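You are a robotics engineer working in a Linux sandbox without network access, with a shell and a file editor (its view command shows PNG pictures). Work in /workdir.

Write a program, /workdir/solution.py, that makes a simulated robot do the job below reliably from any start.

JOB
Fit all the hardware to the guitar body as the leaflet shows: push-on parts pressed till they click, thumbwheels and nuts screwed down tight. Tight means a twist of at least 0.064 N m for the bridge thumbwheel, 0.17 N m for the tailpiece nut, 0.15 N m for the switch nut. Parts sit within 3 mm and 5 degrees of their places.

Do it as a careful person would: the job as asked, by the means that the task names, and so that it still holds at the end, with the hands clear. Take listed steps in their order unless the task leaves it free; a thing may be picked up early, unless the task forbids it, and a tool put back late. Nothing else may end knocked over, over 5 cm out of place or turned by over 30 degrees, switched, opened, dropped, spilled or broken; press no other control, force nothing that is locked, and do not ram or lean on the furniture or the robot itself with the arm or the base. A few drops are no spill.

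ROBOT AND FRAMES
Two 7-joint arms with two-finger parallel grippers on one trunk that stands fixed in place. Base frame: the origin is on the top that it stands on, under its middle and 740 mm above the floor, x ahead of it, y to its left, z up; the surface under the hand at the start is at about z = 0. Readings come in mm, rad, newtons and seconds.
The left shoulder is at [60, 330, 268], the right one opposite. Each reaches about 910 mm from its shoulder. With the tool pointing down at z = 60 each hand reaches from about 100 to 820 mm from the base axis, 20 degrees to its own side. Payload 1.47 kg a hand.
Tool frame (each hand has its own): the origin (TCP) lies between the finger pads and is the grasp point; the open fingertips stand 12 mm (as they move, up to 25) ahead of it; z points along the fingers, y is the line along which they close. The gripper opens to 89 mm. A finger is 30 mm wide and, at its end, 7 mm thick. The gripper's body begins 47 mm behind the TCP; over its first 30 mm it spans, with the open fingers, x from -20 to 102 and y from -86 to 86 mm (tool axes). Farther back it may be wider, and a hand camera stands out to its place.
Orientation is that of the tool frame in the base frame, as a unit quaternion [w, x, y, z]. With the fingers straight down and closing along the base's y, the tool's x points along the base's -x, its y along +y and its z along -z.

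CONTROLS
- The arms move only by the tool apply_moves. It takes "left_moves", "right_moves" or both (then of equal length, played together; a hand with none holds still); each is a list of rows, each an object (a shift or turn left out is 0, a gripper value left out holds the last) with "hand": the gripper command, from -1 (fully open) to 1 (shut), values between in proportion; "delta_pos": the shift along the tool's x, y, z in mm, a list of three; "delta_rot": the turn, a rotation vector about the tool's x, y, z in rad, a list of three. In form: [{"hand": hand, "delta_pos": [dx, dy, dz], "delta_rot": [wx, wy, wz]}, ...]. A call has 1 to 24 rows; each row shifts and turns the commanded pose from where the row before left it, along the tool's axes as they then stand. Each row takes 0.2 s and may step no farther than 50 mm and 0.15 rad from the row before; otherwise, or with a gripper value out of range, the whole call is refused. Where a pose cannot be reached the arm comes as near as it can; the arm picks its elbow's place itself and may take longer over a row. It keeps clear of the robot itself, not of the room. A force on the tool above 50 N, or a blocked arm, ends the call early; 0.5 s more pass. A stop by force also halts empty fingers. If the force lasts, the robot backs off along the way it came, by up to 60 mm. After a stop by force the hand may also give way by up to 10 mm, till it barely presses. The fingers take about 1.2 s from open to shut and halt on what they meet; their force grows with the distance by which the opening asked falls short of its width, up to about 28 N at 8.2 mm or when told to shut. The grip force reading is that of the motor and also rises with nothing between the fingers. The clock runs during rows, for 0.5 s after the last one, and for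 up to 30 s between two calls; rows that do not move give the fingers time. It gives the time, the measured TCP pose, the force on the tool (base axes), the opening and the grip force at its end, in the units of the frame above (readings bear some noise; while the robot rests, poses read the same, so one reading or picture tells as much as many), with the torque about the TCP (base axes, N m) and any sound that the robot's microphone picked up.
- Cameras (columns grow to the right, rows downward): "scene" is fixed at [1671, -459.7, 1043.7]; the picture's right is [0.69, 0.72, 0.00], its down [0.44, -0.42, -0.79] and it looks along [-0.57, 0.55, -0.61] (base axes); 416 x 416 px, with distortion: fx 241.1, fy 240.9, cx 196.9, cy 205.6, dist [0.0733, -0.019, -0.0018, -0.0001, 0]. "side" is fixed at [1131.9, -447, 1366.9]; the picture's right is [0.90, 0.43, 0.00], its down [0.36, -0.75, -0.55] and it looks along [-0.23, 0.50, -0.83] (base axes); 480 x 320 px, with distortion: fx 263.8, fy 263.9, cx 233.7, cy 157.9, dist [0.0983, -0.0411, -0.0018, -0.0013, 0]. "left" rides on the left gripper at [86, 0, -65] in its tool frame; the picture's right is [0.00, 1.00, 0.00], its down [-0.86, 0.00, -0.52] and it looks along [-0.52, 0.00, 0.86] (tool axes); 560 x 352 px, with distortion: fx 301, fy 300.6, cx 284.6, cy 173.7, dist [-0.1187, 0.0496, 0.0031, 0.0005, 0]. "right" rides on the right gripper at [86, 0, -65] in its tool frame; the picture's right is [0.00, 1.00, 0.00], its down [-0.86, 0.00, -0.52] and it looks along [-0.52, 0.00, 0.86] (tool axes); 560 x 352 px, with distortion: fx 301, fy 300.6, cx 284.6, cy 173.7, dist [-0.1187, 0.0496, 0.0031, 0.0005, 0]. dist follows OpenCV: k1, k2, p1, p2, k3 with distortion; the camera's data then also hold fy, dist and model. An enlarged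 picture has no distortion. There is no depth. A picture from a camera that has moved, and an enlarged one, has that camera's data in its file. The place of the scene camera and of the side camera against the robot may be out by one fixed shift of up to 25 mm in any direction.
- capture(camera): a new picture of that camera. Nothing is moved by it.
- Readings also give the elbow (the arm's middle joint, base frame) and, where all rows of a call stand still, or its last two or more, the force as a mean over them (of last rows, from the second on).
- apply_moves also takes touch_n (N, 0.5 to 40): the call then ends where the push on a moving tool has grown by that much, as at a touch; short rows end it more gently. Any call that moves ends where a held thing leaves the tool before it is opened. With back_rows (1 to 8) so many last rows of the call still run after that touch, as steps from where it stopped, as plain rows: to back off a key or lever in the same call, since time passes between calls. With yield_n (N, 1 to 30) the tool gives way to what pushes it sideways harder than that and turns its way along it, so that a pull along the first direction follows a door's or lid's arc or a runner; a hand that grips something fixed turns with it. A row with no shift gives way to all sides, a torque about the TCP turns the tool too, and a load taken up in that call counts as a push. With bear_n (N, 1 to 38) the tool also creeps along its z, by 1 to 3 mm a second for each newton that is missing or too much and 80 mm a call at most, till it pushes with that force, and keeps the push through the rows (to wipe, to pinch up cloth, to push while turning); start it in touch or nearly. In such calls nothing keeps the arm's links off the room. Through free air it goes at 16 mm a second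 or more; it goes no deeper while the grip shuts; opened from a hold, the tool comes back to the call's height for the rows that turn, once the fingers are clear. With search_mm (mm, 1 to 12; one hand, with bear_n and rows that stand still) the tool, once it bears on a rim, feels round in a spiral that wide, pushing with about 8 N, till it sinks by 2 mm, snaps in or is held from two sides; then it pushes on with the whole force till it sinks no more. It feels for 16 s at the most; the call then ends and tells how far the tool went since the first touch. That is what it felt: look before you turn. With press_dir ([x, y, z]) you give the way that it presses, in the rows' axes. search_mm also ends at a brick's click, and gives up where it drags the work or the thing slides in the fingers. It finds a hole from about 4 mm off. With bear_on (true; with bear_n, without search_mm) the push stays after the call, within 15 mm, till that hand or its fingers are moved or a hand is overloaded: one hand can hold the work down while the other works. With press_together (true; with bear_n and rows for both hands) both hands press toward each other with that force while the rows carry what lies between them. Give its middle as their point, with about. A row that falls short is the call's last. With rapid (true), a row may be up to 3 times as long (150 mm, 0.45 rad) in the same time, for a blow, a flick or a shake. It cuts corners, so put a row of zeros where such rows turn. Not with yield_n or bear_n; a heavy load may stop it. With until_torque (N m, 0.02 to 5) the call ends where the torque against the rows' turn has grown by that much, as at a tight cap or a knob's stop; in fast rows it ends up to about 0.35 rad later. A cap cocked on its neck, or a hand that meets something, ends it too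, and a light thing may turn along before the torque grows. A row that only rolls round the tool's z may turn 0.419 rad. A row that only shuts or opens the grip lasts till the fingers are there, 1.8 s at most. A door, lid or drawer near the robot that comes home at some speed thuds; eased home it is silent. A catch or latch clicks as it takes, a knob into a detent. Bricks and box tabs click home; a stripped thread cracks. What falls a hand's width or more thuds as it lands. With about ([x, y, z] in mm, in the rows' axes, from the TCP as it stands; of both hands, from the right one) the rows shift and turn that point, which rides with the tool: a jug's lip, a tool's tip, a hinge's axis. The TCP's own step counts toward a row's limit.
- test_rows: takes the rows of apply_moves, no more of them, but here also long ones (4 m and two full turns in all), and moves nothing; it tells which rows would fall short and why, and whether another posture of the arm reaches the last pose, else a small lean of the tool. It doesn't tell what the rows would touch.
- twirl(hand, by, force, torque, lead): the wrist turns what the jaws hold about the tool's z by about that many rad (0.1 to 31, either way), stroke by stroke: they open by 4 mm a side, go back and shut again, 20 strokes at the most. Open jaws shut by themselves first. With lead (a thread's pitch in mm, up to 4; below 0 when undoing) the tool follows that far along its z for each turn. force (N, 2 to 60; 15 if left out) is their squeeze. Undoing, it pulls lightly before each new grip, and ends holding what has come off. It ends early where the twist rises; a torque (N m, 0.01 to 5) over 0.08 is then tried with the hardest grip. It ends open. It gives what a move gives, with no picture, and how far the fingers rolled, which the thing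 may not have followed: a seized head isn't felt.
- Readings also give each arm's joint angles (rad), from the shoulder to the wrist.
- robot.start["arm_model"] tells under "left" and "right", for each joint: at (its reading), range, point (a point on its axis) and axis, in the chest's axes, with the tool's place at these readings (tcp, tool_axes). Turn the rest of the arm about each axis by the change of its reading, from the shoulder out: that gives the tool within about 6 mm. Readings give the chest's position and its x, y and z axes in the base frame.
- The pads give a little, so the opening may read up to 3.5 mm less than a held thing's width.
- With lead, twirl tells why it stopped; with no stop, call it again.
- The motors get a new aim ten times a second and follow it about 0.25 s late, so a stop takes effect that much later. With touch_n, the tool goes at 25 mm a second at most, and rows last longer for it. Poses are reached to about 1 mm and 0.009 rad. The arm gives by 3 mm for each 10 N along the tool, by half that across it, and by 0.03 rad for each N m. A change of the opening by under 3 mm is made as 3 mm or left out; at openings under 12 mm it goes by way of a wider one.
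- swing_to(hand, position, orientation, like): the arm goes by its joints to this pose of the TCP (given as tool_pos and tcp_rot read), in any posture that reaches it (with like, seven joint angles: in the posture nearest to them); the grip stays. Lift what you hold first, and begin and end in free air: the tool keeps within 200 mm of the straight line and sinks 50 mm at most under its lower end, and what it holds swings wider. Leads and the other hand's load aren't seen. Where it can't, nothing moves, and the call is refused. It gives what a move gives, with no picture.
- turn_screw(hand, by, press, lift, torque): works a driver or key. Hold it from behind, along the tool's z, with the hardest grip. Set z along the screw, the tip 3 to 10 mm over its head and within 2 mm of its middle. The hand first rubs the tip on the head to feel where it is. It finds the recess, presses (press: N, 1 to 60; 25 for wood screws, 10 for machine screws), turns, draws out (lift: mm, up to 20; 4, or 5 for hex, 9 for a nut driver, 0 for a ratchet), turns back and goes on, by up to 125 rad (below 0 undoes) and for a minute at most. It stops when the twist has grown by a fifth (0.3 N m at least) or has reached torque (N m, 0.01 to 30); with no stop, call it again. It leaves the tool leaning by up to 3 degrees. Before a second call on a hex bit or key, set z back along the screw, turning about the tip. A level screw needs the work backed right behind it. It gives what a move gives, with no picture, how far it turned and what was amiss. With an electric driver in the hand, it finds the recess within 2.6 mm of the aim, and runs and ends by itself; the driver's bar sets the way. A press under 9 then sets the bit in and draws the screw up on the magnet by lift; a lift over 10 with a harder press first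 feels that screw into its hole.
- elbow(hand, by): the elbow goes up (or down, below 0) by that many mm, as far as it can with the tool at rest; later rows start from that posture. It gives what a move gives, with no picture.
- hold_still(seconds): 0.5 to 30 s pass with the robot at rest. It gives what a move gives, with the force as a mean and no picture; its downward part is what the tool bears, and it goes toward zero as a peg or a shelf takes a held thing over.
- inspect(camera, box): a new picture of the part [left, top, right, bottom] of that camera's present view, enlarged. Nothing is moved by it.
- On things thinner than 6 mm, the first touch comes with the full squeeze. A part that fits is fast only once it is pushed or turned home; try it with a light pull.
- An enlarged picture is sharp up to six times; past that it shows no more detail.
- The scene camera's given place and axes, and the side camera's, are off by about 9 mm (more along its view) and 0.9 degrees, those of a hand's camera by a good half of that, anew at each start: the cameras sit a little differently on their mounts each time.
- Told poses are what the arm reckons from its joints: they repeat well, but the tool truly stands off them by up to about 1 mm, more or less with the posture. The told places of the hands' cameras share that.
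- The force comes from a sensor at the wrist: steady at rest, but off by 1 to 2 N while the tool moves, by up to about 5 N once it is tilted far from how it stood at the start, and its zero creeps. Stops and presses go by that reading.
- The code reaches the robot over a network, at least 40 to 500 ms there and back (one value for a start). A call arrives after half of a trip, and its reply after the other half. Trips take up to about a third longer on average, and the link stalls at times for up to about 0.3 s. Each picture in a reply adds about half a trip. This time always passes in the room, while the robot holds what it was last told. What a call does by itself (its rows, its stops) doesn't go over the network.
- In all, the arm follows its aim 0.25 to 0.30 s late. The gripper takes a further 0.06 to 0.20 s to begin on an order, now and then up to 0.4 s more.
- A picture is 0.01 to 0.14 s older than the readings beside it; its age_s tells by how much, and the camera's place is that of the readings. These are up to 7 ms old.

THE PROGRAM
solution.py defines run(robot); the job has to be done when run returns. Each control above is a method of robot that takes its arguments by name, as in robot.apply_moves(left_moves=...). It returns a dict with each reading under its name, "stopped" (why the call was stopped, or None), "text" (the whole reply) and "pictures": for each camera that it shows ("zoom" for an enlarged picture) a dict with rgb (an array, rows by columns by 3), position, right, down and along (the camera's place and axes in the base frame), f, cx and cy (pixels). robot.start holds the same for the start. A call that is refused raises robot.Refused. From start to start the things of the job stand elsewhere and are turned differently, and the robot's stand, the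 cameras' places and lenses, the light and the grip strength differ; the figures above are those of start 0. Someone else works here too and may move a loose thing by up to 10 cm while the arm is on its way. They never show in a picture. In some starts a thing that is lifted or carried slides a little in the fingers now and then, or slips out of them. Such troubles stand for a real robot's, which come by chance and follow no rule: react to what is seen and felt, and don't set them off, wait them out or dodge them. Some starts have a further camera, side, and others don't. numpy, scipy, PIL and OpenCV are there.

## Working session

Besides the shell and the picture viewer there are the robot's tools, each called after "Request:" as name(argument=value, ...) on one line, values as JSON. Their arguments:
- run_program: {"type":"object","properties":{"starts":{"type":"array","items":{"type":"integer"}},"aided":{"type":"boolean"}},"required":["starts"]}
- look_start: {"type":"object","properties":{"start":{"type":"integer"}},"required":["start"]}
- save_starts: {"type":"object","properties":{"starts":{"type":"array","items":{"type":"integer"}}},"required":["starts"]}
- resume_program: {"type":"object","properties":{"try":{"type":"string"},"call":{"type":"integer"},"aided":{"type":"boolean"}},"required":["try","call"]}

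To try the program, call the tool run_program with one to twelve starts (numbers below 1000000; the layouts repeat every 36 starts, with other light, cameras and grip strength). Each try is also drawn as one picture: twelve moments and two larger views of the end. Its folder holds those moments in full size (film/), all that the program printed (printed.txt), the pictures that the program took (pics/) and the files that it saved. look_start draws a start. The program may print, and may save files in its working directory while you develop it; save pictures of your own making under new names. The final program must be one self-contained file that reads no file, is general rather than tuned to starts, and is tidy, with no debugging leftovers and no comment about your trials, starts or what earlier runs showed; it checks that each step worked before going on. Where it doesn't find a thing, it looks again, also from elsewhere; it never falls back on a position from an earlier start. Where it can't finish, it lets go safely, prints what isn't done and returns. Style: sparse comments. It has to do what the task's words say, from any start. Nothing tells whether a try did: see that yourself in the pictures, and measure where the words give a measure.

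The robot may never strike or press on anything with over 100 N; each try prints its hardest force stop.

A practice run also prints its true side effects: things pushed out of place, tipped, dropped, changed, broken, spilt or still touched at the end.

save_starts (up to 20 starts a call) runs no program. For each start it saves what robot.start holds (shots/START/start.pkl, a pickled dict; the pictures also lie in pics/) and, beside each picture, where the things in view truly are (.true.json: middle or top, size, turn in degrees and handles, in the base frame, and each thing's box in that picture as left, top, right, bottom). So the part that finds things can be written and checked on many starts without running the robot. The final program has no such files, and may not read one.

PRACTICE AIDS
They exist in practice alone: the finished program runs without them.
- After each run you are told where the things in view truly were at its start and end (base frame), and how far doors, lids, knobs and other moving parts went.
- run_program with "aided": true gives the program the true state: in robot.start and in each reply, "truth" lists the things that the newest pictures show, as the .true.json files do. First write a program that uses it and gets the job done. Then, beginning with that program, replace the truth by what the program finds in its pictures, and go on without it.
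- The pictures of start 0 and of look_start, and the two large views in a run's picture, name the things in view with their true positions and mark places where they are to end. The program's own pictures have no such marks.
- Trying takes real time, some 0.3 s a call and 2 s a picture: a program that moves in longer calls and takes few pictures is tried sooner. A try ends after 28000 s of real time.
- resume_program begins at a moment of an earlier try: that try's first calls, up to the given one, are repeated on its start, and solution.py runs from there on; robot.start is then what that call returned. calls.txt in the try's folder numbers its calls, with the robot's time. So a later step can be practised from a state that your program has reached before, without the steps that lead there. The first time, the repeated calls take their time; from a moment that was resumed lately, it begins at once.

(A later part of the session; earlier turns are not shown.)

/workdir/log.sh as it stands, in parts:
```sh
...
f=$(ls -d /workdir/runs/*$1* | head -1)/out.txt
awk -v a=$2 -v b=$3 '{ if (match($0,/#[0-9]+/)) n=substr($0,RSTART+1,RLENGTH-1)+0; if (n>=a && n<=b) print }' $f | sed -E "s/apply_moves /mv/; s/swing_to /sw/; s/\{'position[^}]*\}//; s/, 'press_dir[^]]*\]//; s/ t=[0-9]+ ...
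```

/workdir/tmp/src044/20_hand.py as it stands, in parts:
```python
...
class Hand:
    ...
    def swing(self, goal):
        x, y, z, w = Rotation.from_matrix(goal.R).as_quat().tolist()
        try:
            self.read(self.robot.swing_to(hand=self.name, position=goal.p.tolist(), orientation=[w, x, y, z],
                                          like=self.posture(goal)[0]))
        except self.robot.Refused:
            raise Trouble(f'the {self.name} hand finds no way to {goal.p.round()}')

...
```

```bash
cd /workdir; for s in 304 312; do grep -B8 -A5 "STOP.*\(50\|force\) " runs/044_start$s/out.txt | grep -B8 -A5 "STOP:.* N" | sed -E "s/apply_moves /mv/; s/swing_to /sw/; s/\{'position[^}]*\}//; s/array//g; s/ +/ /g" | cut -c1-220; echo; done
```

```text
 #521 t=1274 mvr p=[596.3, 23.2, 114.0] F=[-0.6, 0.4, 0.5] Mz=0.04 w=59.2 g=0.1 e=459/-0.1 
 #522 t=1275 mvr p=[596.1, 23.3, 113.8] F=[-0.5, 0.2, 0.5] Mz=0.04 w=0.0 g=20.2 e=459/-0.1 
 #523 t=1277 mvr {'touch_n': 4} p=[595.4, 22.4, 84.2] F=[-0.9, 0.1, 0.4] Mz=0.04 w=0.0 g=20.7 e=449/-0.1 
 #524 t=1279 mvr {'touch_n': 4} p=[595.5, 22.6, 80.1] F=[-0.3, 0.5, 1.5] Mz=0.03 w=0.0 g=22.5 e=450/-0.1 STOP:row 5 touch 
 #525 t=1280 mvr p=[595.3, 22.4, 79.9] F=[-1.0, -0.1, 9.6] Mz=0.04 w=0.0 g=22.8 e=451/-0.1 
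 #526 t=1282 mvr p=[595.5, 22.5, 79.9] F=[-1.4, -0.3, 13.3] Mz=0.04 w=0.0 g=21.4 e=451/-0.1 
 #527 t=1283 mvr p=[595.3, 22.5, 79.8] F=[-0.3, 0.3, 19.9] Mz=0.05 w=0.0 g=22.0 e=453/-0.1 
 #528 t=1284 mvr p=[595.4, 22.4, 79.8] F=[-1.9, 0.3, 22.8] Mz=0.05 w=0.0 g=22.6 e=453/-0.1 
 #529 t=1286 mvr p=[594.6, 21.8, 79.3] F=[-2.3, -0.7, 4.2] Mz=0.0 w=0.0 g=20.6 e=454/-0.1 STOP:row 4 the force on the tool passed its limit at 50 N (the readings are from after the stop) ['heard: snap', 'stops so far: 1,
#529 pressed 33 heard True proud 1.5
 #530 t=1287 mvr p=[595.7, 22.7, 80.8] F=[-0.6, 0.4, 0.3] Mz=0.05 w=0.0 g=20.8 e=454/-0.1 ['stops so far: 1, the hardest at 50 N']
 #531 t=1288 mvr p=[595.5, 22.8, 114.7] F=[-0.5, 0.2, 0.5] Mz=0.03 w=0.0 g=20.3 e=465/-0.1 ['stops so far: 1, the hardest at 50 N']
 #532 t=1290 mvr p=[595.3, 22.4, 114.1] F=[-0.6, 0.2, 0.2] Mz=0.04 w=60.0 g=0.2 e=465/-0.1 ['stops so far: 1, the hardest at 50 N']
#533 guitar [516.57 -29.55 -0.32] 89.88 support 0.82
--
 #545 t=1311 mvl {'touch_n': 4} p=[519.9, 255.5, 39.4] F=[-0.7, -0.3, -0.2] Mz=0.0 w=41.2 g=0.1 e=531/-0.0 ['stops so far: 1, the hardest at 50 N']
 #546 t=1312 mvl p=[519.9, 255.4, 40.8] F=[-0.1, 0.0, 0.8] Mz=0.0 w=34.8 g=27.5 e=532/-0.0 ['stops so far: 1, the hardest at 50 N']
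 #547 t=1314 mvl p=[519.6, 255.8, 110.3] F=[-0.3, 0.2, 0.0] Mz=-0.01 w=34.8 g=27.3 e=549/-0.0 ['stops so far: 1, the hardest at 50 N']
 #548 t=1316 mvl p=[426.3, 99.1, 109.6] F=[-0.6, -0.2, -0.1] Mz=0.0 w=34.8 g=28.1 e=558/0.1 ['stops so far: 1, the hardest at 50 N']
#550 held [ 1.16 -0.15 0.33] -0.01 0.77 [ 2.69 -0.12 -1.35] 0.01 0.81
#550 guitar [516.69 -29.73 -0.16] 89.9 support 0.82
 #551 t=1318 mvl p=[427.0, 98.4, 102.7] F=[-0.4, 0.2, 0.2] Mz=-0.01 w=34.8 g=28.3 e=556/0.1 ['stops so far: 1, the hardest at 50 N']
 #552 t=1319 mvl p=[426.2, 98.7, 95.8] F=[-0.3, -0.1, 0.3] Mz=0.01 w=34.8 g=27.8 e=556/0.1 ['stops so far: 1, the hardest at 50 N']
 #553 t=1324 mvl {'touch_n': 4} p=[426.3, 98.4, 67.1] F=[-0.2, -0.2, 0.9] Mz=0.0 w=34.8 g=28.1 e=550/0.1 STOP:row 22 touch ['stops so far: 1, the hardest at 50 N']
#553 probe [0. 0.] off [0.64 0.2 ] proud -9.0
 #554 t=1325 mvl p=[426.3, 98.5, 67.0] F=[-0.2, -0.4, 0.2] Mz=0.0 w=41.6 g=0.1 e=550/0.1 ['stops so far: 1, the hardest at 50 N']
 #555 t=1326 mvl p=[426.1, 98.4, 114.3] F=[-0.2, 0.0, 0.1] Mz=-0.01 w=41.6 g=0.1 e=559/0.1 ['stops so far: 1, the hardest at 50 N']
 #556 t=1328 mvl p=[425.9, 98.5, 114.2] F=[-0.3, 0.3, 0.2] Mz=-0.01 w=59.6 g=0.0 e=559/0.1 ['stops so far: 1, the hardest at 50 N']
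#557 guitar [516.53 -29.67 -0.2 ] 89.87 support 0.85
--
 #569 t=1349 mvl {'touch_n': 4} p=[541.1, 464.1, 26.3] F=[-0.4, -0.1, 0.4] Mz=0.0 w=30.8 g=0.1 e=514/-0.1 ['stops so far: 1, the hardest at 50 N']
 #570 t=1351 mvl p=[541.2, 464.2, 26.5] F=[-0.3, -0.1, 0.5] Mz=0.0 w=24.4 g=27.8 e=514/-0.1 ['stops so far: 1, the hardest at 50 N']
 #571 t=1352 mvl p=[541.1, 463.8, 113.9] F=[-0.4, -0.2, -0.5] Mz=0.0 w=24.4 g=27.5 e=540/-0.1 ['stops so far: 1, the hardest at 50 N']
 #572 t=1356 mvl p=[427.7, 98.2, 115.5] F=[0.0, -0.3, 0.7] Mz=0.0 w=24.4 g=27.8 e=558/0.3 ['stops so far: 1, the hardest at 50 N']
#574 held [ 0.3 -0.81 0.92] -0.0 0.64 [ 0.87 -0.78 0.33] 0.0 0.65
#574 guitar [517.22 -29.69 0.22] 89.97 support 0.77
 #575 t=1358 mvl p=[427.3, 98.8, 106.0] F=[-0.6, -0.1, 0.3] Mz=0.0 w=24.4 g=27.7 e=557/0.3 ['stops so far: 1, the hardest at 50 N']
 #576 t=1359 mvl p=[426.4, 97.7, 101.4] F=[-0.4, 0.2, 0.3] Mz=0.0 w=24.4 g=27.6 e=556/0.3 ['stops so far: 1, the hardest at 50 N']
 #577 t=1363 mvl {'touch_n': 4} p=[426.4, 97.9, 80.0] F=[-0.3, 0.5, 0.6] Mz=0.0 w=24.4 g=28.0 e=552/0.3 STOP:row 16 touch ['stops so far: 1, the hardest at 50 N']
#577 probe [0. 0.] off [-0.06 0.03] proud 1.9
 #578 t=1365 mvl p=[425.6, 98.7, 76.5] F=[-0.6, 2.2, 0.9] Mz=0.0 w=24.4 g=28.3 e=552/0.3 ['stops so far: 1, the hardest at 50 N']
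 #579 t=1366 mvl p=[425.5, 98.7, 76.5] F=[-1.7, 2.5, 7.9] Mz=0.01 w=24.4 g=28.1 e=552/0.3 ['stops so far: 1, the hardest at 50 N']
 #580 t=1367 mvl p=[425.5, 98.7, 76.5] F=[-1.0, -0.2, 5.3] Mz=0.02 w=24.4 g=28.3 e=552/0.3 ['stops so far: 1, the hardest at 50 N']
#580 eased -1.6
--
 #584 t=1372 mvl p=[425.5, 98.6, 76.5] F=[-0.5, 0.0, 0.4] Mz=0.0 w=31.6 g=0.1 e=552/0.3 ['stops so far: 1, the hardest at 50 N']
 #585 t=1373 mvl p=[427.9, 98.6, 76.7] F=[-0.5, -0.2, 0.1] Mz=0.01 w=31.6 g=0.0 e=551/0.3 ['stops so far: 1, the hardest at 50 N']
 #586 t=1374 mvl {'touch_n': 4} p=[426.7, 98.1, 76.6] F=[-0.5, -0.3, 0.4] Mz=0.01 w=31.6 g=0.0 e=551/0.3 ['stops so far: 1, the hardest at 50 N']
 #587 t=1375 mvl p=[426.7, 98.0, 76.7] F=[-0.7, -0.4, 0.2] Mz=0.02 w=24.4 g=27.7 e=551/0.3 ['stops so far: 1, the hardest at 50 N']
 #588 t=1377 mvl p=[426.6, 98.0, 76.7] F=[-2.5, -0.3, 6.3] Mz=0.02 w=24.4 g=28.1 e=551/0.3 ['stops so far: 1, the hardest at 50 N']
 #589 t=1378 mvl p=[426.6, 98.0, 76.7] F=[0.3, -0.5, 3.7] Mz=0.02 w=24.4 g=28.4 e=551/0.3 ['stops so far: 1, the hardest at 50 N']
 #590 t=1442 twirl l {'by': 25, 'force': 20, 'torque': 0.2, 'lead': 1} p=[426.8, 97.7, 73.6] F=[-0.5, -0.1, 0.7] Mz=0.01 w=37.6 g=0.1 e=550/0.6 ['stops so far: 1, the hardest at 50 N', 'fingers rolled: 18.5']
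 #591 t=1505 twirl l {'by': 25, 'force': 20, 'torque': 0.2, 'lead': 1} p=[425.9, 97.4, 71.8] F=[-0.4, -0.1, 0.3] Mz=0.0 w=37.6 g=0.1 e=534/1.2 ['stops so far: 1, the hardest at 50 N', 'fingers rolled: 16.406']
 #592 t=1530 twirl l {'by': np.float64(9.29104000693708), 'force': 20, 'torque': 0.2, 'lead': 1} p=[425.5, 97.7, 71.5] F=[-0.3, 0.3, 0.3] Mz=0.01 w=37.6 g=0.0 e=547/0.8 STOP:the twist at the wrist rose to the torque aske
 #593 t=1531 mvl p=[425.3, 97.6, 113.6] F=[-0.1, 0.4, 0.2] Mz=0.0 w=37.6 g=0.0 e=558/0.9 ['stops so far: 1, the hardest at 50 N']
 #594 t=1532 mvl p=[425.5, 97.7, 113.5] F=[-0.2, 0.1, 0.7] Mz=0.0 w=59.6 g=0.0 e=558/0.9 ['stops so far: 1, the hardest at 50 N']
#595 guitar [517.85 -28.52 0.09] 90.21 support 0.72
#595 check proud [ 0.05 0.08 -0.29] support 0.76 colour 1.0
#595 == switch tip [128. 90. 60.3]
--
 #606 t=1558 mvl {'touch_n': 4} p=[643.1, 480.5, 25.6] F=[-0.2, 0.1, 0.5] Mz=0.0 w=18.4 g=0.0 e=458/-0.0 ['stops so far: 1, the hardest at 50 N']
 #607 t=1559 mvl p=[643.3, 480.5, 26.0] F=[-0.3, 0.1, 0.6] Mz=0.01 w=12.0 g=27.8 e=459/-0.0 ['stops so far: 1, the hardest at 50 N']
 #608 t=1561 mvl p=[642.7, 480.5, 114.3] F=[-0.7, 0.1, 0.3] Mz=0.0 w=12.0 g=27.6 e=489/-0.0 ['stops so far: 1, the hardest at 50 N']
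 #609 t=1565 mvl p=[432.7, -38.4, 112.9] F=[-0.8, 0.0, 0.8] Mz=0.01 w=12.0 g=27.5 e=529/0.2 ['stops so far: 1, the hardest at 50 N']
#610 guitar [517.74 -29.11 -0.15] 90.46 support 0.95
 #611 t=1566 mvl p=[432.7, -38.4, 113.4] F=[-0.2, 0.1, 0.3] Mz=0.0 w=12.0 g=28.3 e=530/0.2 ['stops so far: 1, the hardest at 50 N']
 #612 t=1572 mvl p=[435.1, -40.1, 114.2] F=[-0.3, 0.0, 0.4] Mz=0.0 w=12.0 g=27.9 e=518/0.8 ['stops so far: 1, the hardest at 50 N']
 #613 t=1573 mvl p=[433.1, -40.5, 80.2] F=[-0.6, 0.0, 0.2] Mz=0.0 w=12.0 g=27.7 e=508/0.7 ['stops so far: 1, the hardest at 50 N']
 #614 t=1576 mvl {'touch_n': 4} p=[433.9, -39.3, 67.8] F=[-0.4, 0.1, 0.9] Mz=0.01 w=12.0 g=27.6 e=503/0.7 STOP:row 11 touch ['stops so far: 1, the hardest at 50 N']
#614 set down 41.79561310037191
 #615 t=1577 mvl p=[433.9, -39.3, 67.8] F=[0.0, -0.2, 0.6] Mz=0.01 w=18.8 g=0.1 e=503/0.7 ['stops so far: 1, the hardest at 50 N']
 #616 t=1578 mvl p=[433.9, -39.3, 67.8] F=[-0.3, -0.1, 0.9] Mz=0.01 w=18.8 g=0.1 e=503/0.7 ['stops so far: 1, the hardest at 50 N']
 #617 t=1579 mvl p=[433.6, -39.0, 123.6] F=[0.0, -0.3, 0.4] Mz=-0.01 w=18.8 g=0.2 e=522/0.8 ['stops so far: 1, the hardest at 50 N']
 #618 t=1580 mvl p=[433.4, -39.1, 164.6] F=[-0.6, 0.2, 0.2] Mz=0.01 w=18.8 g=0.2 e=532/0.8 ['stops so far: 1, the hardest at 50 N']
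--
 #630 t=1601 mvl p=[439.5, -36.8, 139.0] F=[-0.7, 0.3, 0.6] Mz=0.0 w=12.0 g=27.4 e=534/0.0 ['stops so far: 1, the hardest at 50 N']
 #631 t=1606 mvl p=[437.4, 118.2, 139.5] F=[-0.4, -0.1, 0.4] Mz=0.0 w=12.0 g=28.0 e=561/0.1 ['stops so far: 1, the hardest at 50 N']
 #632 t=1609 mvl p=[438.5, 117.2, 124.4] F=[0.1, -0.3, 0.2] Mz=0.01 w=12.0 g=28.2 e=508/-0.0 ['stops so far: 1, the hardest at 50 N']
 #633 t=1610 mvl p=[437.2, 118.3, 102.3] F=[0.1, -0.5, 0.4] Mz=-0.02 w=12.0 g=28.5 e=499/-0.0 ['stops so far: 1, the hardest at 50 N']
#635 held [-2.39 0.74 0.79] 0.0 0.82 [-0.46 0.91 -1.24] 0.01 0.87
#635 guitar [516.41 -29.15 0.05] 90.03 support 0.86
 #636 t=1612 mvl p=[437.7, 118.3, 97.4] F=[0.1, -0.2, -0.1] Mz=0.01 w=12.0 g=28.2 e=495/-0.0 ['stops so far: 1, the hardest at 50 N']
 #637 t=1613 mvl p=[434.1, 120.5, 90.4] F=[0.4, -0.4, 0.2] Mz=-0.05 w=12.0 g=28.0 e=493/-0.0 ['stops so far: 1, the hardest at 50 N']
 #638 t=1615 mvl {'touch_n': 4} p=[435.0, 120.8, 85.6] F=[-0.1, -0.2, 0.6] Mz=0.05 w=12.0 g=28.4 e=491/-0.0 STOP:row 6 touch ['stops so far: 1, the hardest at 50 N']
#638 probe [-3.51 1.92] off [-0.9 3.73] proud 0.7
 #639 t=1616 mvl p=[436.2, 117.3, 90.7] F=[-0.1, -0.4, -0.2] Mz=0.01 w=12.0 g=27.8 e=493/-0.0 ['stops so far: 1, the hardest at 50 N']
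 #640 t=1618 mvl {'touch_n': 4} p=[437.6, 117.3, 85.6] F=[0.2, 0.2, 0.6] Mz=0.02 w=12.0 g=27.9 e=490/-0.0 STOP:row 6 touch ['stops so far: 1, the hardest at 50 N']
#640 probe [0. 0.] off [-0.04 -0.25] proud 0.8
 #641 t=1619 mvl p=[436.3, 118.3, 82.7] F=[0.7, -0.4, 5.5] Mz=0.03 w=12.0 g=27.8 e=488/-0.0 ['stops so far: 1, the hardest at 50 N']
 #642 t=1621 mvl p=[436.4, 118.3, 81.1] F=[2.1, -0.7, 7.3] Mz=-0.01 w=12.0 g=27.5 e=487/-0.0 ['stops so far: 1, the hardest at 50 N']
 #643 t=1622 mvl p=[436.5, 118.3, 80.6] F=[1.0, -0.1, 10.1] Mz=-0.01 w=12.0 g=28.0 e=486/-0.0 ['stops so far: 1, the hardest at 50 N']
 #644 t=1623 mvl p=[436.5, 118.3, 79.9] F=[0.7, 0.2, 11.4] Mz=-0.04 w=12.0 g=28.3 e=486/-0.0 ['stops so far: 1, the hardest at 50 N']
--
#651 pushed 31 heard True sank 4.3
 #652 t=1634 mvl p=[436.6, 118.5, 76.1] F=[-0.7, 0.3, 3.0] Mz=-0.03 w=12.0 g=28.1 e=485/-0.0 ['stops so far: 1, the hardest at 50 N']
 #653 t=1635 mvl p=[436.5, 118.4, 76.2] F=[0.3, -0.3, 0.5] Mz=-0.04 w=12.0 g=27.7 e=485/-0.0 ['stops so far: 1, the hardest at 50 N']
 #654 t=1637 mvl p=[436.5, 118.4, 76.2] F=[0.0, -0.6, 0.5] Mz=-0.03 w=19.2 g=0.2 e=485/-0.0 ['stops so far: 1, the hardest at 50 N']
 #655 t=1638 mvl p=[436.3, 118.4, 136.5] F=[-0.2, -0.7, 0.1] Mz=0.0 w=19.2 g=0.0 e=512/-0.0 ['stops so far: 1, the hardest at 50 N']
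 #656 t=1642 mvl p=[427.1, 100.4, 136.7] F=[-0.9, -0.4, 0.3] Mz=0.0 w=19.2 g=0.1 e=561/0.5 ['stops so far: 1, the hardest at 50 N']
 #657 t=1643 mvl p=[427.4, 100.2, 136.9] F=[-0.6, -0.2, 0.5] Mz=0.0 w=0.0 g=21.9 e=561/0.5 ['stops so far: 1, the hardest at 50 N']
 #658 t=1645 mvl {'touch_n': 4} p=[425.8, 98.1, 109.2] F=[-0.3, 0.0, 0.5] Mz=0.0 w=0.0 g=21.9 e=557/0.5 ['stops so far: 1, the hardest at 50 N']
 #659 t=1647 mvl {'touch_n': 4} p=[426.8, 97.7, 104.5] F=[-0.7, 0.6, 0.9] Mz=0.0 w=0.0 g=22.5 e=556/0.5 STOP:row 7 touch ['stops so far: 1, the hardest at 50 N']
 #660 t=1649 mvl p=[426.8, 97.9, 103.7] F=[-2.1, -0.3, 13.7] Mz=0.0 w=0.0 g=22.5 e=557/0.5 ['stops so far: 1, the hardest at 50 N']
#660 pressed 13 heard True proud -0.0
 #661 t=1651 mvl p=[425.4, 98.4, 104.0] F=[-1.4, 0.1, 1.4] Mz=0.0 w=0.0 g=21.3 e=557/0.5 ['stops so far: 1, the hardest at 50 N']
 #662 t=1652 mvl p=[425.5, 98.3, 137.4] F=[-0.4, 0.2, 0.7] Mz=-0.01 w=0.0 g=22.1 e=561/0.5 ['stops so far: 1, the hardest at 50 N']
 #663 t=1653 mvl p=[425.4, 98.3, 137.2] F=[-0.2, 0.1, 0.5] Mz=0.0 w=60.0 g=0.1 e=561/0.5 ['stops so far: 1, the hardest at 50 N']
--
 #673 t=1669 mvl p=[591.6, 337.0, 113.8] F=[-0.5, 0.1, 0.5] Mz=0.0 w=28.8 g=0.2 e=527/-0.0 ['stops so far: 1, the hardest at 50 N']
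 #674 t=1670 mvl p=[591.6, 336.9, 74.1] F=[-0.5, -0.1, 0.7] Mz=0.0 w=28.8 g=0.0 e=517/-0.0 ['stops so far: 1, the hardest at 50 N']
 #675 t=1674 mvl {'touch_n': 4} p=[591.3, 337.0, 36.0] F=[-0.6, 0.2, 0.3] Mz=0.01 w=28.8 g=0.1 e=503/-0.0 ['stops so far: 1, the hardest at 50 N']
 #676 t=1675 mvl p=[591.4, 336.6, 36.2] F=[-0.5, -0.1, 0.6] Mz=0.0 w=22.8 g=27.7 e=503/-0.0 ['stops so far: 1, the hardest at 50 N']
 #677 t=1677 mvl p=[590.7, 336.5, 116.4] F=[-0.5, -0.2, 0.1] Mz=0.0 w=22.8 g=28.0 e=528/-0.0 ['stops so far: 1, the hardest at 50 N']
 #678 t=1680 mvl p=[432.9, -38.9, 115.8] F=[-0.5, -0.1, 0.7] Mz=0.0 w=22.8 g=27.5 e=528/0.4 ['stops so far: 1, the hardest at 50 N']
#679 guitar [516.58 -29.12 -0.06] 90.14 support 0.95
 #680 t=1682 mvl p=[432.4, -39.9, 82.8] F=[-0.4, -0.1, 0.3] Mz=0.0 w=22.8 g=28.3 e=518/0.4 ['stops so far: 1, the hardest at 50 N']
 #681 t=1685 mvl {'touch_n': 4} p=[431.7, -39.1, 70.1] F=[-0.6, 0.0, 1.2] Mz=0.0 w=22.8 g=28.0 e=514/0.4 STOP:row 11 touch ['stops so far: 1, the hardest at 50 N']
#681 set down 41.83681075467117
 #682 t=1686 mvl p=[431.7, -39.0, 70.1] F=[-0.6, -0.2, 0.6] Mz=0.0 w=30.0 g=0.1 e=515/0.4 ['stops so far: 1, the hardest at 50 N']
 #683 t=1687 mvl p=[431.7, -39.1, 70.0] F=[-0.6, 0.2, 0.7] Mz=-0.01 w=30.0 g=0.1 e=515/0.4 ['stops so far: 1, the hardest at 50 N']
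 #684 t=1688 mvl p=[431.8, -39.5, 122.5] F=[-0.9, -0.1, 0.4] Mz=0.0 w=30.0 g=0.1 e=530/0.5 ['stops so far: 1, the hardest at 50 N']
 #685 t=1690 mvl p=[431.9, -39.4, 166.1] F=[-0.6, 0.1, 0.3] Mz=-0.01 w=30.0 g=0.1 e=538/0.5 ['stops so far: 1, the hardest at 50 N']
--
 #695 t=1708 mvr {'touch_n': 4} p=[431.0, -40.3, 70.3] F=[0.0, 0.0, -0.1] Mz=0.06 w=28.8 g=0.0 e=539/-0.0 ['stops so far: 1, the hardest at 50 N']
 #696 t=1710 mvr p=[431.2, -40.2, 70.6] F=[0.0, 0.2, 0.5] Mz=0.05 w=22.8 g=28.1 e=539/-0.0 ['stops so far: 1, the hardest at 50 N']
 #697 t=1711 mvr p=[431.0, -40.2, 116.9] F=[-0.4, 0.0, -0.2] Mz=0.05 w=22.8 g=28.2 e=549/-0.0 ['stops so far: 1, the hardest at 50 N']
 #698 t=1713 mvr p=[599.0, -186.9, 116.0] F=[0.1, -0.1, -0.1] Mz=0.04 w=22.8 g=28.1 e=515/-0.2 ['stops so far: 1, the hardest at 50 N']
#700 held [-0.16 -0.39 0.03] 0.0 0.92 [-0.4 -0.38 0.31] 0.01 0.92
#700 guitar [516.06 -29.37 -0.06] 90.1 support 0.8
 #701 t=1715 mvr p=[597.5, -187.9, 93.6] F=[-0.1, 0.3, 0.5] Mz=0.06 w=22.8 g=28.2 e=510/-0.1 ['stops so far: 1, the hardest at 50 N']
 #702 t=1716 mvr p=[597.5, -188.1, 86.4] F=[-0.1, -0.1, 0.1] Mz=0.06 w=22.8 g=28.0 e=508/-0.1 ['stops so far: 1, the hardest at 50 N']
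 #703 t=1719 mvr {'touch_n': 4} p=[597.9, -187.4, 75.1] F=[-0.2, -0.1, 0.8] Mz=0.05 w=22.8 g=28.0 e=504/-0.1 STOP:row 11 touch ['stops so far: 1, the hardest at 50 N']
#703 probe [0. 0.] off [ 0.4 -0.34] proud -0.5
 #704 t=1720 mvr p=[597.8, -187.4, 75.0] F=[-0.1, 0.1, 0.4] Mz=0.05 w=30.0 g=0.0 e=504/-0.1 ['stops so far: 1, the hardest at 50 N']
 #705 t=1722 mvr p=[597.6, -187.8, 116.1] F=[-0.1, 0.1, 0.0] Mz=0.04 w=30.0 g=0.0 e=516/-0.1 ['stops so far: 1, the hardest at 50 N']
< truncated lines 136-438 >
...2.8 g=28.0 e=510/-0.2 ['stops so far: 1, the hardest at 50 N']
 #702 t=1730 mvr p=[597.4, -227.4, 74.9] F=[3.0, 0.1, 1.4] Mz=-0.01 w=22.8 g=28.0 e=509/-0.2 ['stops so far: 1, the hardest at 50 N']
#702 eased 0.0
 #703 t=1731 mvr p=[597.7, -227.4, 74.9] F=[0.3, -0.6, 0.6] Mz=-0.01 w=22.8 g=27.5 e=509/-0.2 ['stops so far: 1, the hardest at 50 N']
 #704 t=1733 mvr p=[597.7, -227.4, 74.9] F=[-1.1, -0.3, 0.0] Mz=-0.01 w=30.0 g=0.1 e=509/-0.2 ['stops so far: 1, the hardest at 50 N']
 #705 t=1734 mvr p=[597.7, -227.6, 114.7] F=[-1.0, -0.2, -0.2] Mz=-0.02 w=30.0 g=0.0 e=520/-0.2 ['stops so far: 1, the hardest at 50 N']
 #706 t=1735 mvr p=[596.5, -227.3, 115.6] F=[-0.8, -0.1, 0.0] Mz=-0.01 w=30.0 g=0.0 e=521/-0.2 ['stops so far: 1, the hardest at 50 N']
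 #707 t=1736 mvr p=[596.4, -227.3, 115.6] F=[-0.7, -0.2, -0.2] Mz=-0.01 w=0.0 g=22.8 e=521/-0.2 ['stops so far: 1, the hardest at 50 N']
 #708 t=1738 mvr {'touch_n': 4} p=[596.8, -228.1, 95.3] F=[-0.7, -0.5, 0.1] Mz=-0.01 w=0.0 g=22.3 e=515/-0.2 ['stops so far: 1, the hardest at 50 N']
 #709 t=1740 mvr {'touch_n': 4} p=[596.5, -226.7, 89.8] F=[-1.1, -0.1, 1.0] Mz=-0.02 w=0.0 g=22.2 e=514/-0.2 STOP:row 8 touch ['stops so far: 1, the hardest at 50 N']
 #710 t=1742 mvr p=[596.5, -226.8, 89.6] F=[-2.0, -0.2, 11.1] Mz=-0.01 w=0.0 g=22.0 e=514/-0.2 ['stops so far: 1, the hardest at 50 N']
 #711 t=1743 mvr p=[596.4, -226.8, 89.5] F=[-1.5, -0.5, 13.9] Mz=-0.01 w=0.0 g=21.3 e=515/-0.2 ['stops so far: 1, the hardest at 50 N']
 #712 t=1744 mvr p=[596.0, -227.3, 88.1] F=[-4.4, -0.9, 21.7] Mz=-0.01 w=0.0 g=22.2 e=515/-0.2 ['heard: snap', 'stops so far: 1, the hardest at 50 N']
 #713 t=1746 mvr p=[595.8, -227.4, 88.1] F=[-0.7, -0.7, 21.8] Mz=0.01 w=0.0 g=22.3 e=516/-0.2 ['stops so far: 1, the hardest at 50 N']
#713 pressed 23 heard True proud 0.8
--
 #728 t=1768 mvl p=[575.4, 316.2, 114.6] F=[0.7, 0.1, 0.0] Mz=0.0 w=28.8 g=0.1 e=534/-0.0 ['stops so far: 1, the hardest at 50 N']
 #729 t=1769 mvl p=[576.3, 316.6, 73.7] F=[0.6, -0.1, 0.1] Mz=-0.01 w=28.8 g=0.1 e=523/-0.0 ['stops so far: 1, the hardest at 50 N']
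 #730 t=1772 mvl {'touch_n': 4} p=[574.4, 315.7, 36.2] F=[0.5, -0.1, -0.1] Mz=-0.01 w=28.8 g=0.1 e=511/0.0 ['stops so far: 1, the hardest at 50 N']
 #731 t=1774 mvl p=[574.6, 315.7, 35.9] F=[0.7, -0.3, -0.2] Mz=-0.01 w=22.8 g=27.4 e=511/-0.0 ['stops so far: 1, the hardest at 50 N']
 #732 t=1776 mvl p=[574.4, 315.7, 115.4] F=[0.6, -0.2, -0.1] Mz=-0.01 w=22.8 g=27.4 e=535/0.0 ['stops so far: 1, the hardest at 50 N']
 #733 t=1780 mvl p=[440.1, -71.7, 118.1] F=[0.7, -0.1, 0.1] Mz=-0.01 w=22.8 g=27.8 e=517/0.2 ['stops so far: 1, the hardest at 50 N']
#734 guitar [522.04 -64.97 -0.14] 87.27 support 0.91
 #735 t=1781 mvl p=[437.3, -70.4, 80.8] F=[0.8, 0.1, -0.2] Mz=-0.01 w=22.8 g=27.7 e=508/0.2 ['stops so far: 1, the hardest at 50 N']
 #736 t=1784 mvl {'touch_n': 4} p=[438.6, -71.8, 69.9] F=[0.5, -0.1, 0.5] Mz=-0.01 w=22.8 g=27.9 e=504/0.2 STOP:row 10 touch ['stops so far: 1, the hardest at 50 N']
#736 set down 41.977669565502296
 #737 t=1786 mvl p=[438.3, -71.1, 69.8] F=[0.4, -0.1, 0.0] Mz=-0.01 w=30.0 g=0.1 e=504/0.2 ['stops so far: 1, the hardest at 50 N']
 #738 t=1786 mvl p=[438.3, -71.1, 69.8] F=[0.5, -0.2, 0.1] Mz=0.0 w=30.0 g=0.0 e=504/0.2 ['stops so far: 1, the hardest at 50 N']
 #739 t=1788 mvl p=[438.2, -70.8, 123.6] F=[0.6, -0.1, 0.1] Mz=-0.01 w=30.0 g=0.1 e=520/0.2 ['stops so far: 1, the hardest at 50 N']
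 #740 t=1789 mvl p=[438.4, -71.1, 164.6] F=[0.7, -0.2, 0.0] Mz=-0.01 w=30.0 g=0.1 e=528/0.3 ['stops so far: 1, the hardest at 50 N']
--
 #750 t=1808 mvr {'touch_n': 4} p=[438.5, -72.0, 70.3] F=[-1.2, 0.0, 0.0] Mz=0.0 w=29.1 g=0.1 e=543/0.1 ['stops so far: 1, the hardest at 50 N']
 #751 t=1809 mvr p=[438.6, -71.9, 70.7] F=[-1.3, 0.0, 0.1] Mz=0.0 w=22.8 g=27.8 e=543/0.1 ['stops so far: 1, the hardest at 50 N']
 #752 t=1810 mvr p=[438.5, -72.3, 116.7] F=[-0.8, -0.3, -0.2] Mz=-0.01 w=22.8 g=27.4 e=553/0.1 ['stops so far: 1, the hardest at 50 N']
 #753 t=1813 mvr p=[636.4, -201.4, 117.0] F=[-1.4, 0.1, -0.3] Mz=-0.01 w=22.8 g=27.9 e=497/-0.1 ['stops so far: 1, the hardest at 50 N']
#755 held [-0.37 0.45 -0.38] 0.0 0.81 [-1.27 0.41 0.46] 0.02 0.86
#755 guitar [522.71 -65.89 -0.09] 87.18 support 0.79
 #756 t=1815 mvr p=[637.0, -204.2, 93.5] F=[-0.9, -0.1, 0.0] Mz=0.0 w=22.8 g=28.2 e=490/-0.1 ['stops so far: 1, the hardest at 50 N']
 #757 t=1816 mvr p=[636.4, -203.5, 86.5] F=[-1.1, -0.4, -0.1] Mz=-0.01 w=22.8 g=28.5 e=488/-0.1 ['stops so far: 1, the hardest at 50 N']
 #758 t=1819 mvr {'touch_n': 4} p=[637.1, -203.4, 74.8] F=[-0.8, -0.6, 0.2] Mz=0.0 w=22.8 g=27.9 e=484/-0.1 STOP:row 11 touch ['stops so far: 1, the hardest at 50 N']
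#758 probe [0. 0.] off [0.3 0.17] proud -0.4
 #759 t=1820 mvr p=[636.9, -203.0, 74.5] F=[-1.0, -0.7, -0.3] Mz=-0.01 w=30.0 g=0.1 e=484/-0.1 ['stops so far: 1, the hardest at 50 N']
 #760 t=1821 mvr p=[635.8, -203.3, 116.6] F=[-0.9, -0.2, -0.4] Mz=0.0 w=30.0 g=0.0 e=497/-0.1 ['stops so far: 1, the hardest at 50 N']
 #761 t=1822 mvr p=[637.3, -203.5, 116.1] F=[-1.2, -0.1, -0.4] Mz=-0.01 w=30.0 g=0.1 e=496/-0.1 ['stops so far: 1, the hardest at 50 N']
 #762 t=1824 mvr p=[637.2, -203.4, 116.1] F=[-1.5, -0.4, -0.2] Mz=-0.01 w=0.0 g=22.9 e=496/-0.1 ['stops so far: 1, the hardest at 50 N']
 #763 t=1826 mvr {'touch_n': 4} p=[637.6, -203.8, 95.8] F=[-0.9, -0.4, -0.1] Mz=-0.01 w=0.0 g=23.0 e=490/-0.1 ['stops so far: 1, the hardest at 50 N']
 #764 t=1828 mvr {'touch_n': 4} p=[638.0, -204.2, 89.8] F=[-0.7, -0.3, 0.4] Mz=-0.01 w=0.0 g=21.8 e=489/-0.1 STOP:row 8 touch ['stops so far: 1, the hardest at 50 N']
 #765 t=1829 mvr p=[637.3, -204.5, 89.8] F=[-1.1, -0.4, 9.7] Mz=-0.01 w=0.0 g=22.2 e=490/-0.1 ['stops so far: 1, the hardest at 50 N']
 #766 t=1830 mvr p=[637.7, -204.5, 89.7] F=[-2.4, -0.7, 12.8] Mz=-0.01 w=0.0 g=21.9 e=490/-0.1 ['stops so far: 1, the hardest at 50 N']
 #767 t=1832 mvr p=[637.2, -204.8, 88.6] F=[-1.9, -0.9, 20.4] Mz=-0.02 w=0.0 g=22.1 e=491/-0.1 ['heard: snap', 'stops so far: 1, the hardest at 50 N']
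 #768 t=1833 mvr p=[637.1, -204.8, 88.5] F=[0.0, -0.9, 22.0] Mz=-0.01 w=0.0 g=21.7 e=492/-0.1 ['stops so far: 1, the hardest at 50 N']
#768 pressed 23 heard True proud 1.0
--
 #784 t=1858 mvl p=[628.4, 397.8, 113.8] F=[0.7, 0.0, 0.2] Mz=-0.01 w=28.8 g=0.1 e=507/-0.0 ['stops so far: 1, the hardest at 50 N']
 #785 t=1860 mvl p=[627.8, 396.2, 73.9] F=[0.7, 0.0, 0.1] Mz=-0.01 w=28.8 g=0.1 e=496/-0.0 ['stops so far: 1, the hardest at 50 N']
 #786 t=1865 mvl {'touch_n': 4} p=[628.0, 398.5, 27.9] F=[0.7, 0.2, -0.1] Mz=0.0 w=28.8 g=0.0 e=479/-0.0 ['stops so far: 1, the hardest at 50 N']
 #787 t=1866 mvl p=[628.0, 398.3, 27.9] F=[0.7, 0.0, 0.2] Mz=-0.01 w=22.4 g=27.8 e=479/-0.0 ['stops so far: 1, the hardest at 50 N']
 #788 t=1868 mvl p=[627.2, 399.0, 115.6] F=[0.5, -0.2, -0.1] Mz=0.0 w=22.4 g=27.6 e=508/-0.0 ['stops so far: 1, the hardest at 50 N']
 #789 t=1872 mvl p=[438.7, -71.7, 115.9] F=[0.6, 0.1, 0.1] Mz=-0.01 w=22.4 g=28.0 e=512/0.5 ['stops so far: 1, the hardest at 50 N']
#790 guitar [522.02 -64.6 0.03] 87.23 support 0.93
 #791 t=1873 mvl p=[437.7, -71.2, 82.4] F=[0.6, -0.6, -0.2] Mz=-0.01 w=22.4 g=27.9 e=503/0.5 ['stops so far: 1, the hardest at 50 N']
 #792 t=1876 mvl {'touch_n': 4} p=[437.9, -71.4, 69.9] F=[0.7, 0.0, 0.5] Mz=-0.01 w=22.4 g=27.7 e=498/0.5 STOP:row 11 touch ['stops so far: 1, the hardest at 50 N']
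#792 set down 41.95369419376115
 #793 t=1878 mvl p=[437.9, -71.4, 69.8] F=[0.6, -0.2, 0.2] Mz=0.0 w=29.1 g=0.0 e=498/0.5 ['stops so far: 1, the hardest at 50 N']
 #794 t=1879 mvl p=[437.9, -71.4, 69.9] F=[0.8, 0.0, 0.1] Mz=0.0 w=29.1 g=0.1 e=498/0.5 ['stops so far: 1, the hardest at 50 N']
 #795 t=1880 mvl p=[437.7, -71.0, 122.7] F=[0.8, -0.3, 0.0] Mz=-0.01 w=29.1 g=0.1 e=515/0.5 ['stops so far: 1, the hardest at 50 N']
 #796 t=1881 mvl p=[437.9, -71.4, 165.8] F=[0.6, 0.0, 0.0] Mz=-0.01 w=29.6 g=0.0 e=524/0.6 ['stops so far: 1, the hardest at 50 N']
--
 #806 t=1900 mvr {'touch_n': 4} p=[439.2, -72.8, 70.5] F=[-1.4, 0.2, 0.1] Mz=-0.01 w=29.6 g=0.0 e=543/0.0 ['stops so far: 1, the hardest at 50 N']
 #807 t=1902 mvr p=[439.2, -72.9, 70.5] F=[-1.0, 0.2, 0.1] Mz=-0.01 w=22.8 g=27.9 e=543/0.0 ['stops so far: 1, the hardest at 50 N']
 #808 t=1903 mvr p=[438.9, -73.2, 117.1] F=[-1.2, 0.2, -0.6] Mz=-0.01 w=22.8 g=28.0 e=553/0.0 ['stops so far: 1, the hardest at 50 N']
 #809 t=1905 mvr p=[604.2, -168.4, 116.1] F=[-1.0, -0.1, -0.1] Mz=-0.01 w=22.8 g=27.8 e=510/-0.1 ['stops so far: 1, the hardest at 50 N']
#811 held [-0.11 0.26 0.56] 0.0 0.86 [-0.39 0.27 0.74] -0.01 0.87
#811 guitar [522.98 -65.44 -0.23] 87.09 support 0.84
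 #812 t=1907 mvr p=[604.6, -170.1, 94.0] F=[-1.1, 0.1, -0.2] Mz=-0.02 w=22.8 g=27.4 e=504/-0.1 ['stops so far: 1, the hardest at 50 N']
 #813 t=1908 mvr p=[604.1, -169.2, 86.6] F=[-1.3, -0.2, -0.1] Mz=-0.01 w=22.8 g=27.7 e=502/-0.1 ['stops so far: 1, the hardest at 50 N']
 #814 t=1911 mvr {'touch_n': 4} p=[604.5, -169.6, 74.9] F=[-0.7, -1.0, 0.4] Mz=-0.01 w=22.8 g=28.6 e=499/-0.1 STOP:row 11 touch ['stops so far: 1, the hardest at 50 N']
#814 probe [0. 0.] off [-0.02 0.07] proud -1.0
 #815 t=1912 mvr p=[604.4, -168.9, 75.0] F=[-1.2, 0.0, 0.0] Mz=-0.01 w=30.0 g=0.1 e=498/-0.1 ['stops so far: 1, the hardest at 50 N']
 #816 t=1913 mvr p=[604.0, -169.4, 115.5] F=[-0.9, -0.1, 0.0] Mz=-0.01 w=30.0 g=0.0 e=510/-0.1 ['stops so far: 1, the hardest at 50 N']
 #817 t=1914 mvr p=[604.3, -169.2, 115.5] F=[-1.0, 0.0, 0.0] Mz=-0.01 w=30.0 g=0.1 e=510/-0.1 ['stops so far: 1, the hardest at 50 N']
 #818 t=1916 mvr p=[604.9, -169.2, 115.9] F=[-0.9, 0.2, -0.1] Mz=-0.01 w=0.0 g=22.2 e=510/-0.1 ['stops so far: 1, the hardest at 50 N']
 #819 t=1918 mvr {'touch_n': 4} p=[605.4, -170.0, 95.0] F=[-1.0, 0.0, -0.2] Mz=-0.01 w=0.0 g=22.8 e=504/-0.1 ['stops so far: 1, the hardest at 50 N']
 #820 t=1919 mvr {'touch_n': 4} p=[604.4, -169.9, 89.7] F=[-0.9, -0.2, 0.6] Mz=-0.01 w=0.0 g=22.6 e=503/-0.1 STOP:row 6 touch ['stops so far: 1, the hardest at 50 N']
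 #821 t=1921 mvr p=[604.7, -170.2, 89.4] F=[-3.2, -0.6, 11.5] Mz=-0.01 w=0.0 g=21.8 e=504/-0.1 ['stops so far: 1, the hardest at 50 N']
 #822 t=1922 mvr p=[604.7, -170.1, 89.4] F=[-3.1, -1.2, 13.1] Mz=-0.01 w=0.0 g=21.6 e=504/-0.1 ['stops so far: 1, the hardest at 50 N']
 #823 t=1923 mvr p=[604.4, -170.2, 89.4] F=[-1.7, -0.4, 13.7] Mz=-0.01 w=0.0 g=22.2 e=505/-0.1 ['stops so far: 1, the hardest at 50 N']
 #824 t=1925 mvr p=[604.3, -170.4, 89.2] F=[-2.6, -0.2, 20.5] Mz=-0.01 w=0.0 g=22.1 e=505/-0.1 ['stops so far: 1, the hardest at 50 N']
 #825 t=1926 mvr p=[603.9, -170.5, 88.4] F=[-1.6, -0.6, 21.6] Mz=-0.01 w=0.0 g=22.0 e=505/-0.1 ['heard: snap', 'stops so far: 1, the hardest at 50 N']
--
 #840 t=1948 mvl p=[606.0, 213.1, 114.3] F=[0.7, -0.1, 0.0] Mz=-0.01 w=29.1 g=0.0 e=514/0.0 ['stops so far: 1, the hardest at 50 N']
 #841 t=1950 mvl p=[605.9, 213.5, 73.4] F=[0.5, -0.1, -0.1] Mz=0.0 w=29.1 g=0.1 e=503/0.0 ['stops so far: 1, the hardest at 50 N']
 #842 t=1953 mvl {'touch_n': 4} p=[606.8, 212.7, 36.7] F=[0.6, -0.2, 0.4] Mz=-0.01 w=29.1 g=0.0 e=489/-0.0 ['stops so far: 1, the hardest at 50 N']
 #843 t=1954 mvl p=[606.8, 212.7, 36.9] F=[0.7, -0.3, 0.4] Mz=-0.01 w=22.8 g=28.1 e=489/0.0 ['stops so far: 1, the hardest at 50 N']
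 #844 t=1956 mvl p=[605.2, 213.1, 116.3] F=[0.7, -0.1, -0.1] Mz=-0.01 w=22.8 g=27.7 e=516/0.0 ['stops so far: 1, the hardest at 50 N']
 #845 t=1958 mvl p=[439.1, -71.0, 116.1] F=[0.9, 0.1, -0.2] Mz=-0.01 w=22.8 g=27.7 e=517/0.3 ['stops so far: 1, the hardest at 50 N']
#846 guitar [521.99 -64.73 -0.1 ] 87.24 support 0.89
 #847 t=1960 mvl p=[438.0, -72.0, 83.6] F=[0.7, 0.1, -0.1] Mz=-0.02 w=22.8 g=27.6 e=508/0.3 ['stops so far: 1, the hardest at 50 N']
 #848 t=1963 mvl {'touch_n': 4} p=[438.2, -70.4, 71.0] F=[0.5, 0.1, 0.8] Mz=-0.01 w=22.8 g=27.8 e=504/0.3 STOP:row 11 touch ['stops so far: 1, the hardest at 50 N']
#848 set down 42.03801690420263
 #849 t=1964 mvl p=[437.4, -71.2, 71.0] F=[0.7, -0.3, -0.1] Mz=-0.02 w=30.0 g=0.1 e=504/0.3 ['stops so far: 1, the hardest at 50 N']
 #850 t=1965 mvl p=[437.5, -71.2, 71.0] F=[0.9, -0.3, 0.0] Mz=-0.01 w=30.0 g=0.1 e=504/0.3 ['stops so far: 1, the hardest at 50 N']
 #851 t=1966 mvl p=[437.1, -69.9, 122.7] F=[0.7, 0.2, -0.3] Mz=-0.02 w=30.0 g=0.1 e=519/0.3 ['stops so far: 1, the hardest at 50 N']
 #852 t=1967 mvl p=[436.4, -70.5, 165.6] F=[0.6, -0.3, -0.1] Mz=-0.02 w=30.0 g=0.0 e=528/0.3 ['stops so far: 1, the hardest at 50 N']
--
 #862 t=1986 mvr {'touch_n': 4} p=[439.1, -70.9, 70.0] F=[-1.0, 0.2, 0.0] Mz=0.0 w=28.8 g=0.2 e=543/0.0 ['stops so far: 1, the hardest at 50 N']
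 #863 t=1987 mvr p=[439.0, -70.8, 70.2] F=[-0.7, 0.3, 0.6] Mz=0.0 w=22.0 g=27.7 e=543/0.0 ['stops so far: 1, the hardest at 50 N']
 #864 t=1988 mvr p=[438.8, -70.2, 117.0] F=[-0.7, 0.1, 0.0] Mz=-0.01 w=22.0 g=27.6 e=553/0.0 ['stops so far: 1, the hardest at 50 N']
 #865 t=1990 mvr p=[640.7, -142.4, 115.9] F=[-1.0, 0.1, -0.1] Mz=-0.01 w=22.0 g=27.9 e=484/-0.1 ['stops so far: 1, the hardest at 50 N']
#867 held [-0.16 -0. -0.27] 0.0 0.83 [-0.2 0.03 -0.12] 0.03 0.84
#867 guitar [522.79 -66.06 -0.24] 87.18 support 0.85
 #868 t=1992 mvr p=[640.6, -144.1, 92.8] F=[-1.1, -0.3, -0.3] Mz=-0.01 w=22.0 g=28.0 e=478/-0.1 ['stops so far: 1, the hardest at 50 N']
 #869 t=1993 mvr p=[641.4, -143.8, 86.3] F=[-0.7, -0.2, 0.1] Mz=0.0 w=22.0 g=27.7 e=475/-0.1 ['stops so far: 1, the hardest at 50 N']
 #870 t=1996 mvr {'touch_n': 4} p=[642.0, -143.5, 74.5] F=[-0.8, 0.0, -0.1] Mz=-0.01 w=22.0 g=27.5 e=471/-0.1 STOP:row 10 touch ['stops so far: 1, the hardest at 50 N']
#870 probe [0. 0.] off [ 0.8 -0.28] proud -0.2
 #871 t=1997 mvr p=[641.9, -143.5, 74.5] F=[-0.7, -0.2, -0.1] Mz=-0.01 w=29.1 g=0.0 e=471/-0.1 ['stops so far: 1, the hardest at 50 N']
 #872 t=1998 mvr p=[641.4, -144.0, 115.1] F=[-1.0, -0.2, -0.6] Mz=-0.01 w=29.1 g=0.1 e=484/-0.1 ['stops so far: 1, the hardest at 50 N']
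 #873 t=1999 mvr p=[641.8, -143.6, 116.1] F=[-0.8, -0.3, -0.3] Mz=-0.01 w=29.1 g=0.2 e=483/-0.1 ['stops so far: 1, the hardest at 50 N']
 #874 t=2001 mvr p=[642.1, -144.0, 115.9] F=[-0.7, -0.2, -0.1] Mz=-0.01 w=0.0 g=20.6 e=484/-0.1 ['stops so far: 1, the hardest at 50 N']
 #875 t=2003 mvr {'touch_n': 4} p=[640.2, -144.0, 95.5] F=[-0.7, -0.2, 0.3] Mz=-0.01 w=0.0 g=19.9 e=479/-0.1 ['stops so far: 1, the hardest at 50 N']
 #876 t=2005 mvr {'touch_n': 4} p=[641.6, -143.9, 89.8] F=[-1.0, 0.0, 0.8] Mz=-0.01 w=0.0 g=21.0 e=476/-0.1 STOP:row 8 touch ['stops so far: 1, the hardest at 50 N']
 #877 t=2006 mvr p=[641.1, -144.2, 89.3] F=[-0.5, 0.4, 9.4] Mz=-0.01 w=0.0 g=22.2 e=478/-0.1 ['stops so far: 1, the hardest at 50 N']
 #878 t=2008 mvr p=[641.4, -144.0, 89.3] F=[-1.7, -0.1, 12.2] Mz=-0.01 w=0.0 g=21.7 e=478/-0.1 ['stops so far: 1, the hardest at 50 N']
 #879 t=2009 mvr p=[640.9, -144.2, 88.5] F=[-2.2, -1.2, 21.4] Mz=0.02 w=0.0 g=21.7 e=479/-0.1 ['heard: snap', 'stops so far: 1, the hardest at 50 N']
 #880 t=2010 mvr p=[640.7, -144.2, 88.5] F=[-0.6, -0.3, 22.1] Mz=0.01 w=0.0 g=21.8 e=480/-0.1 ['stops so far: 1, the hardest at 50 N']
#880 pressed 23 heard True proud 1.1
```

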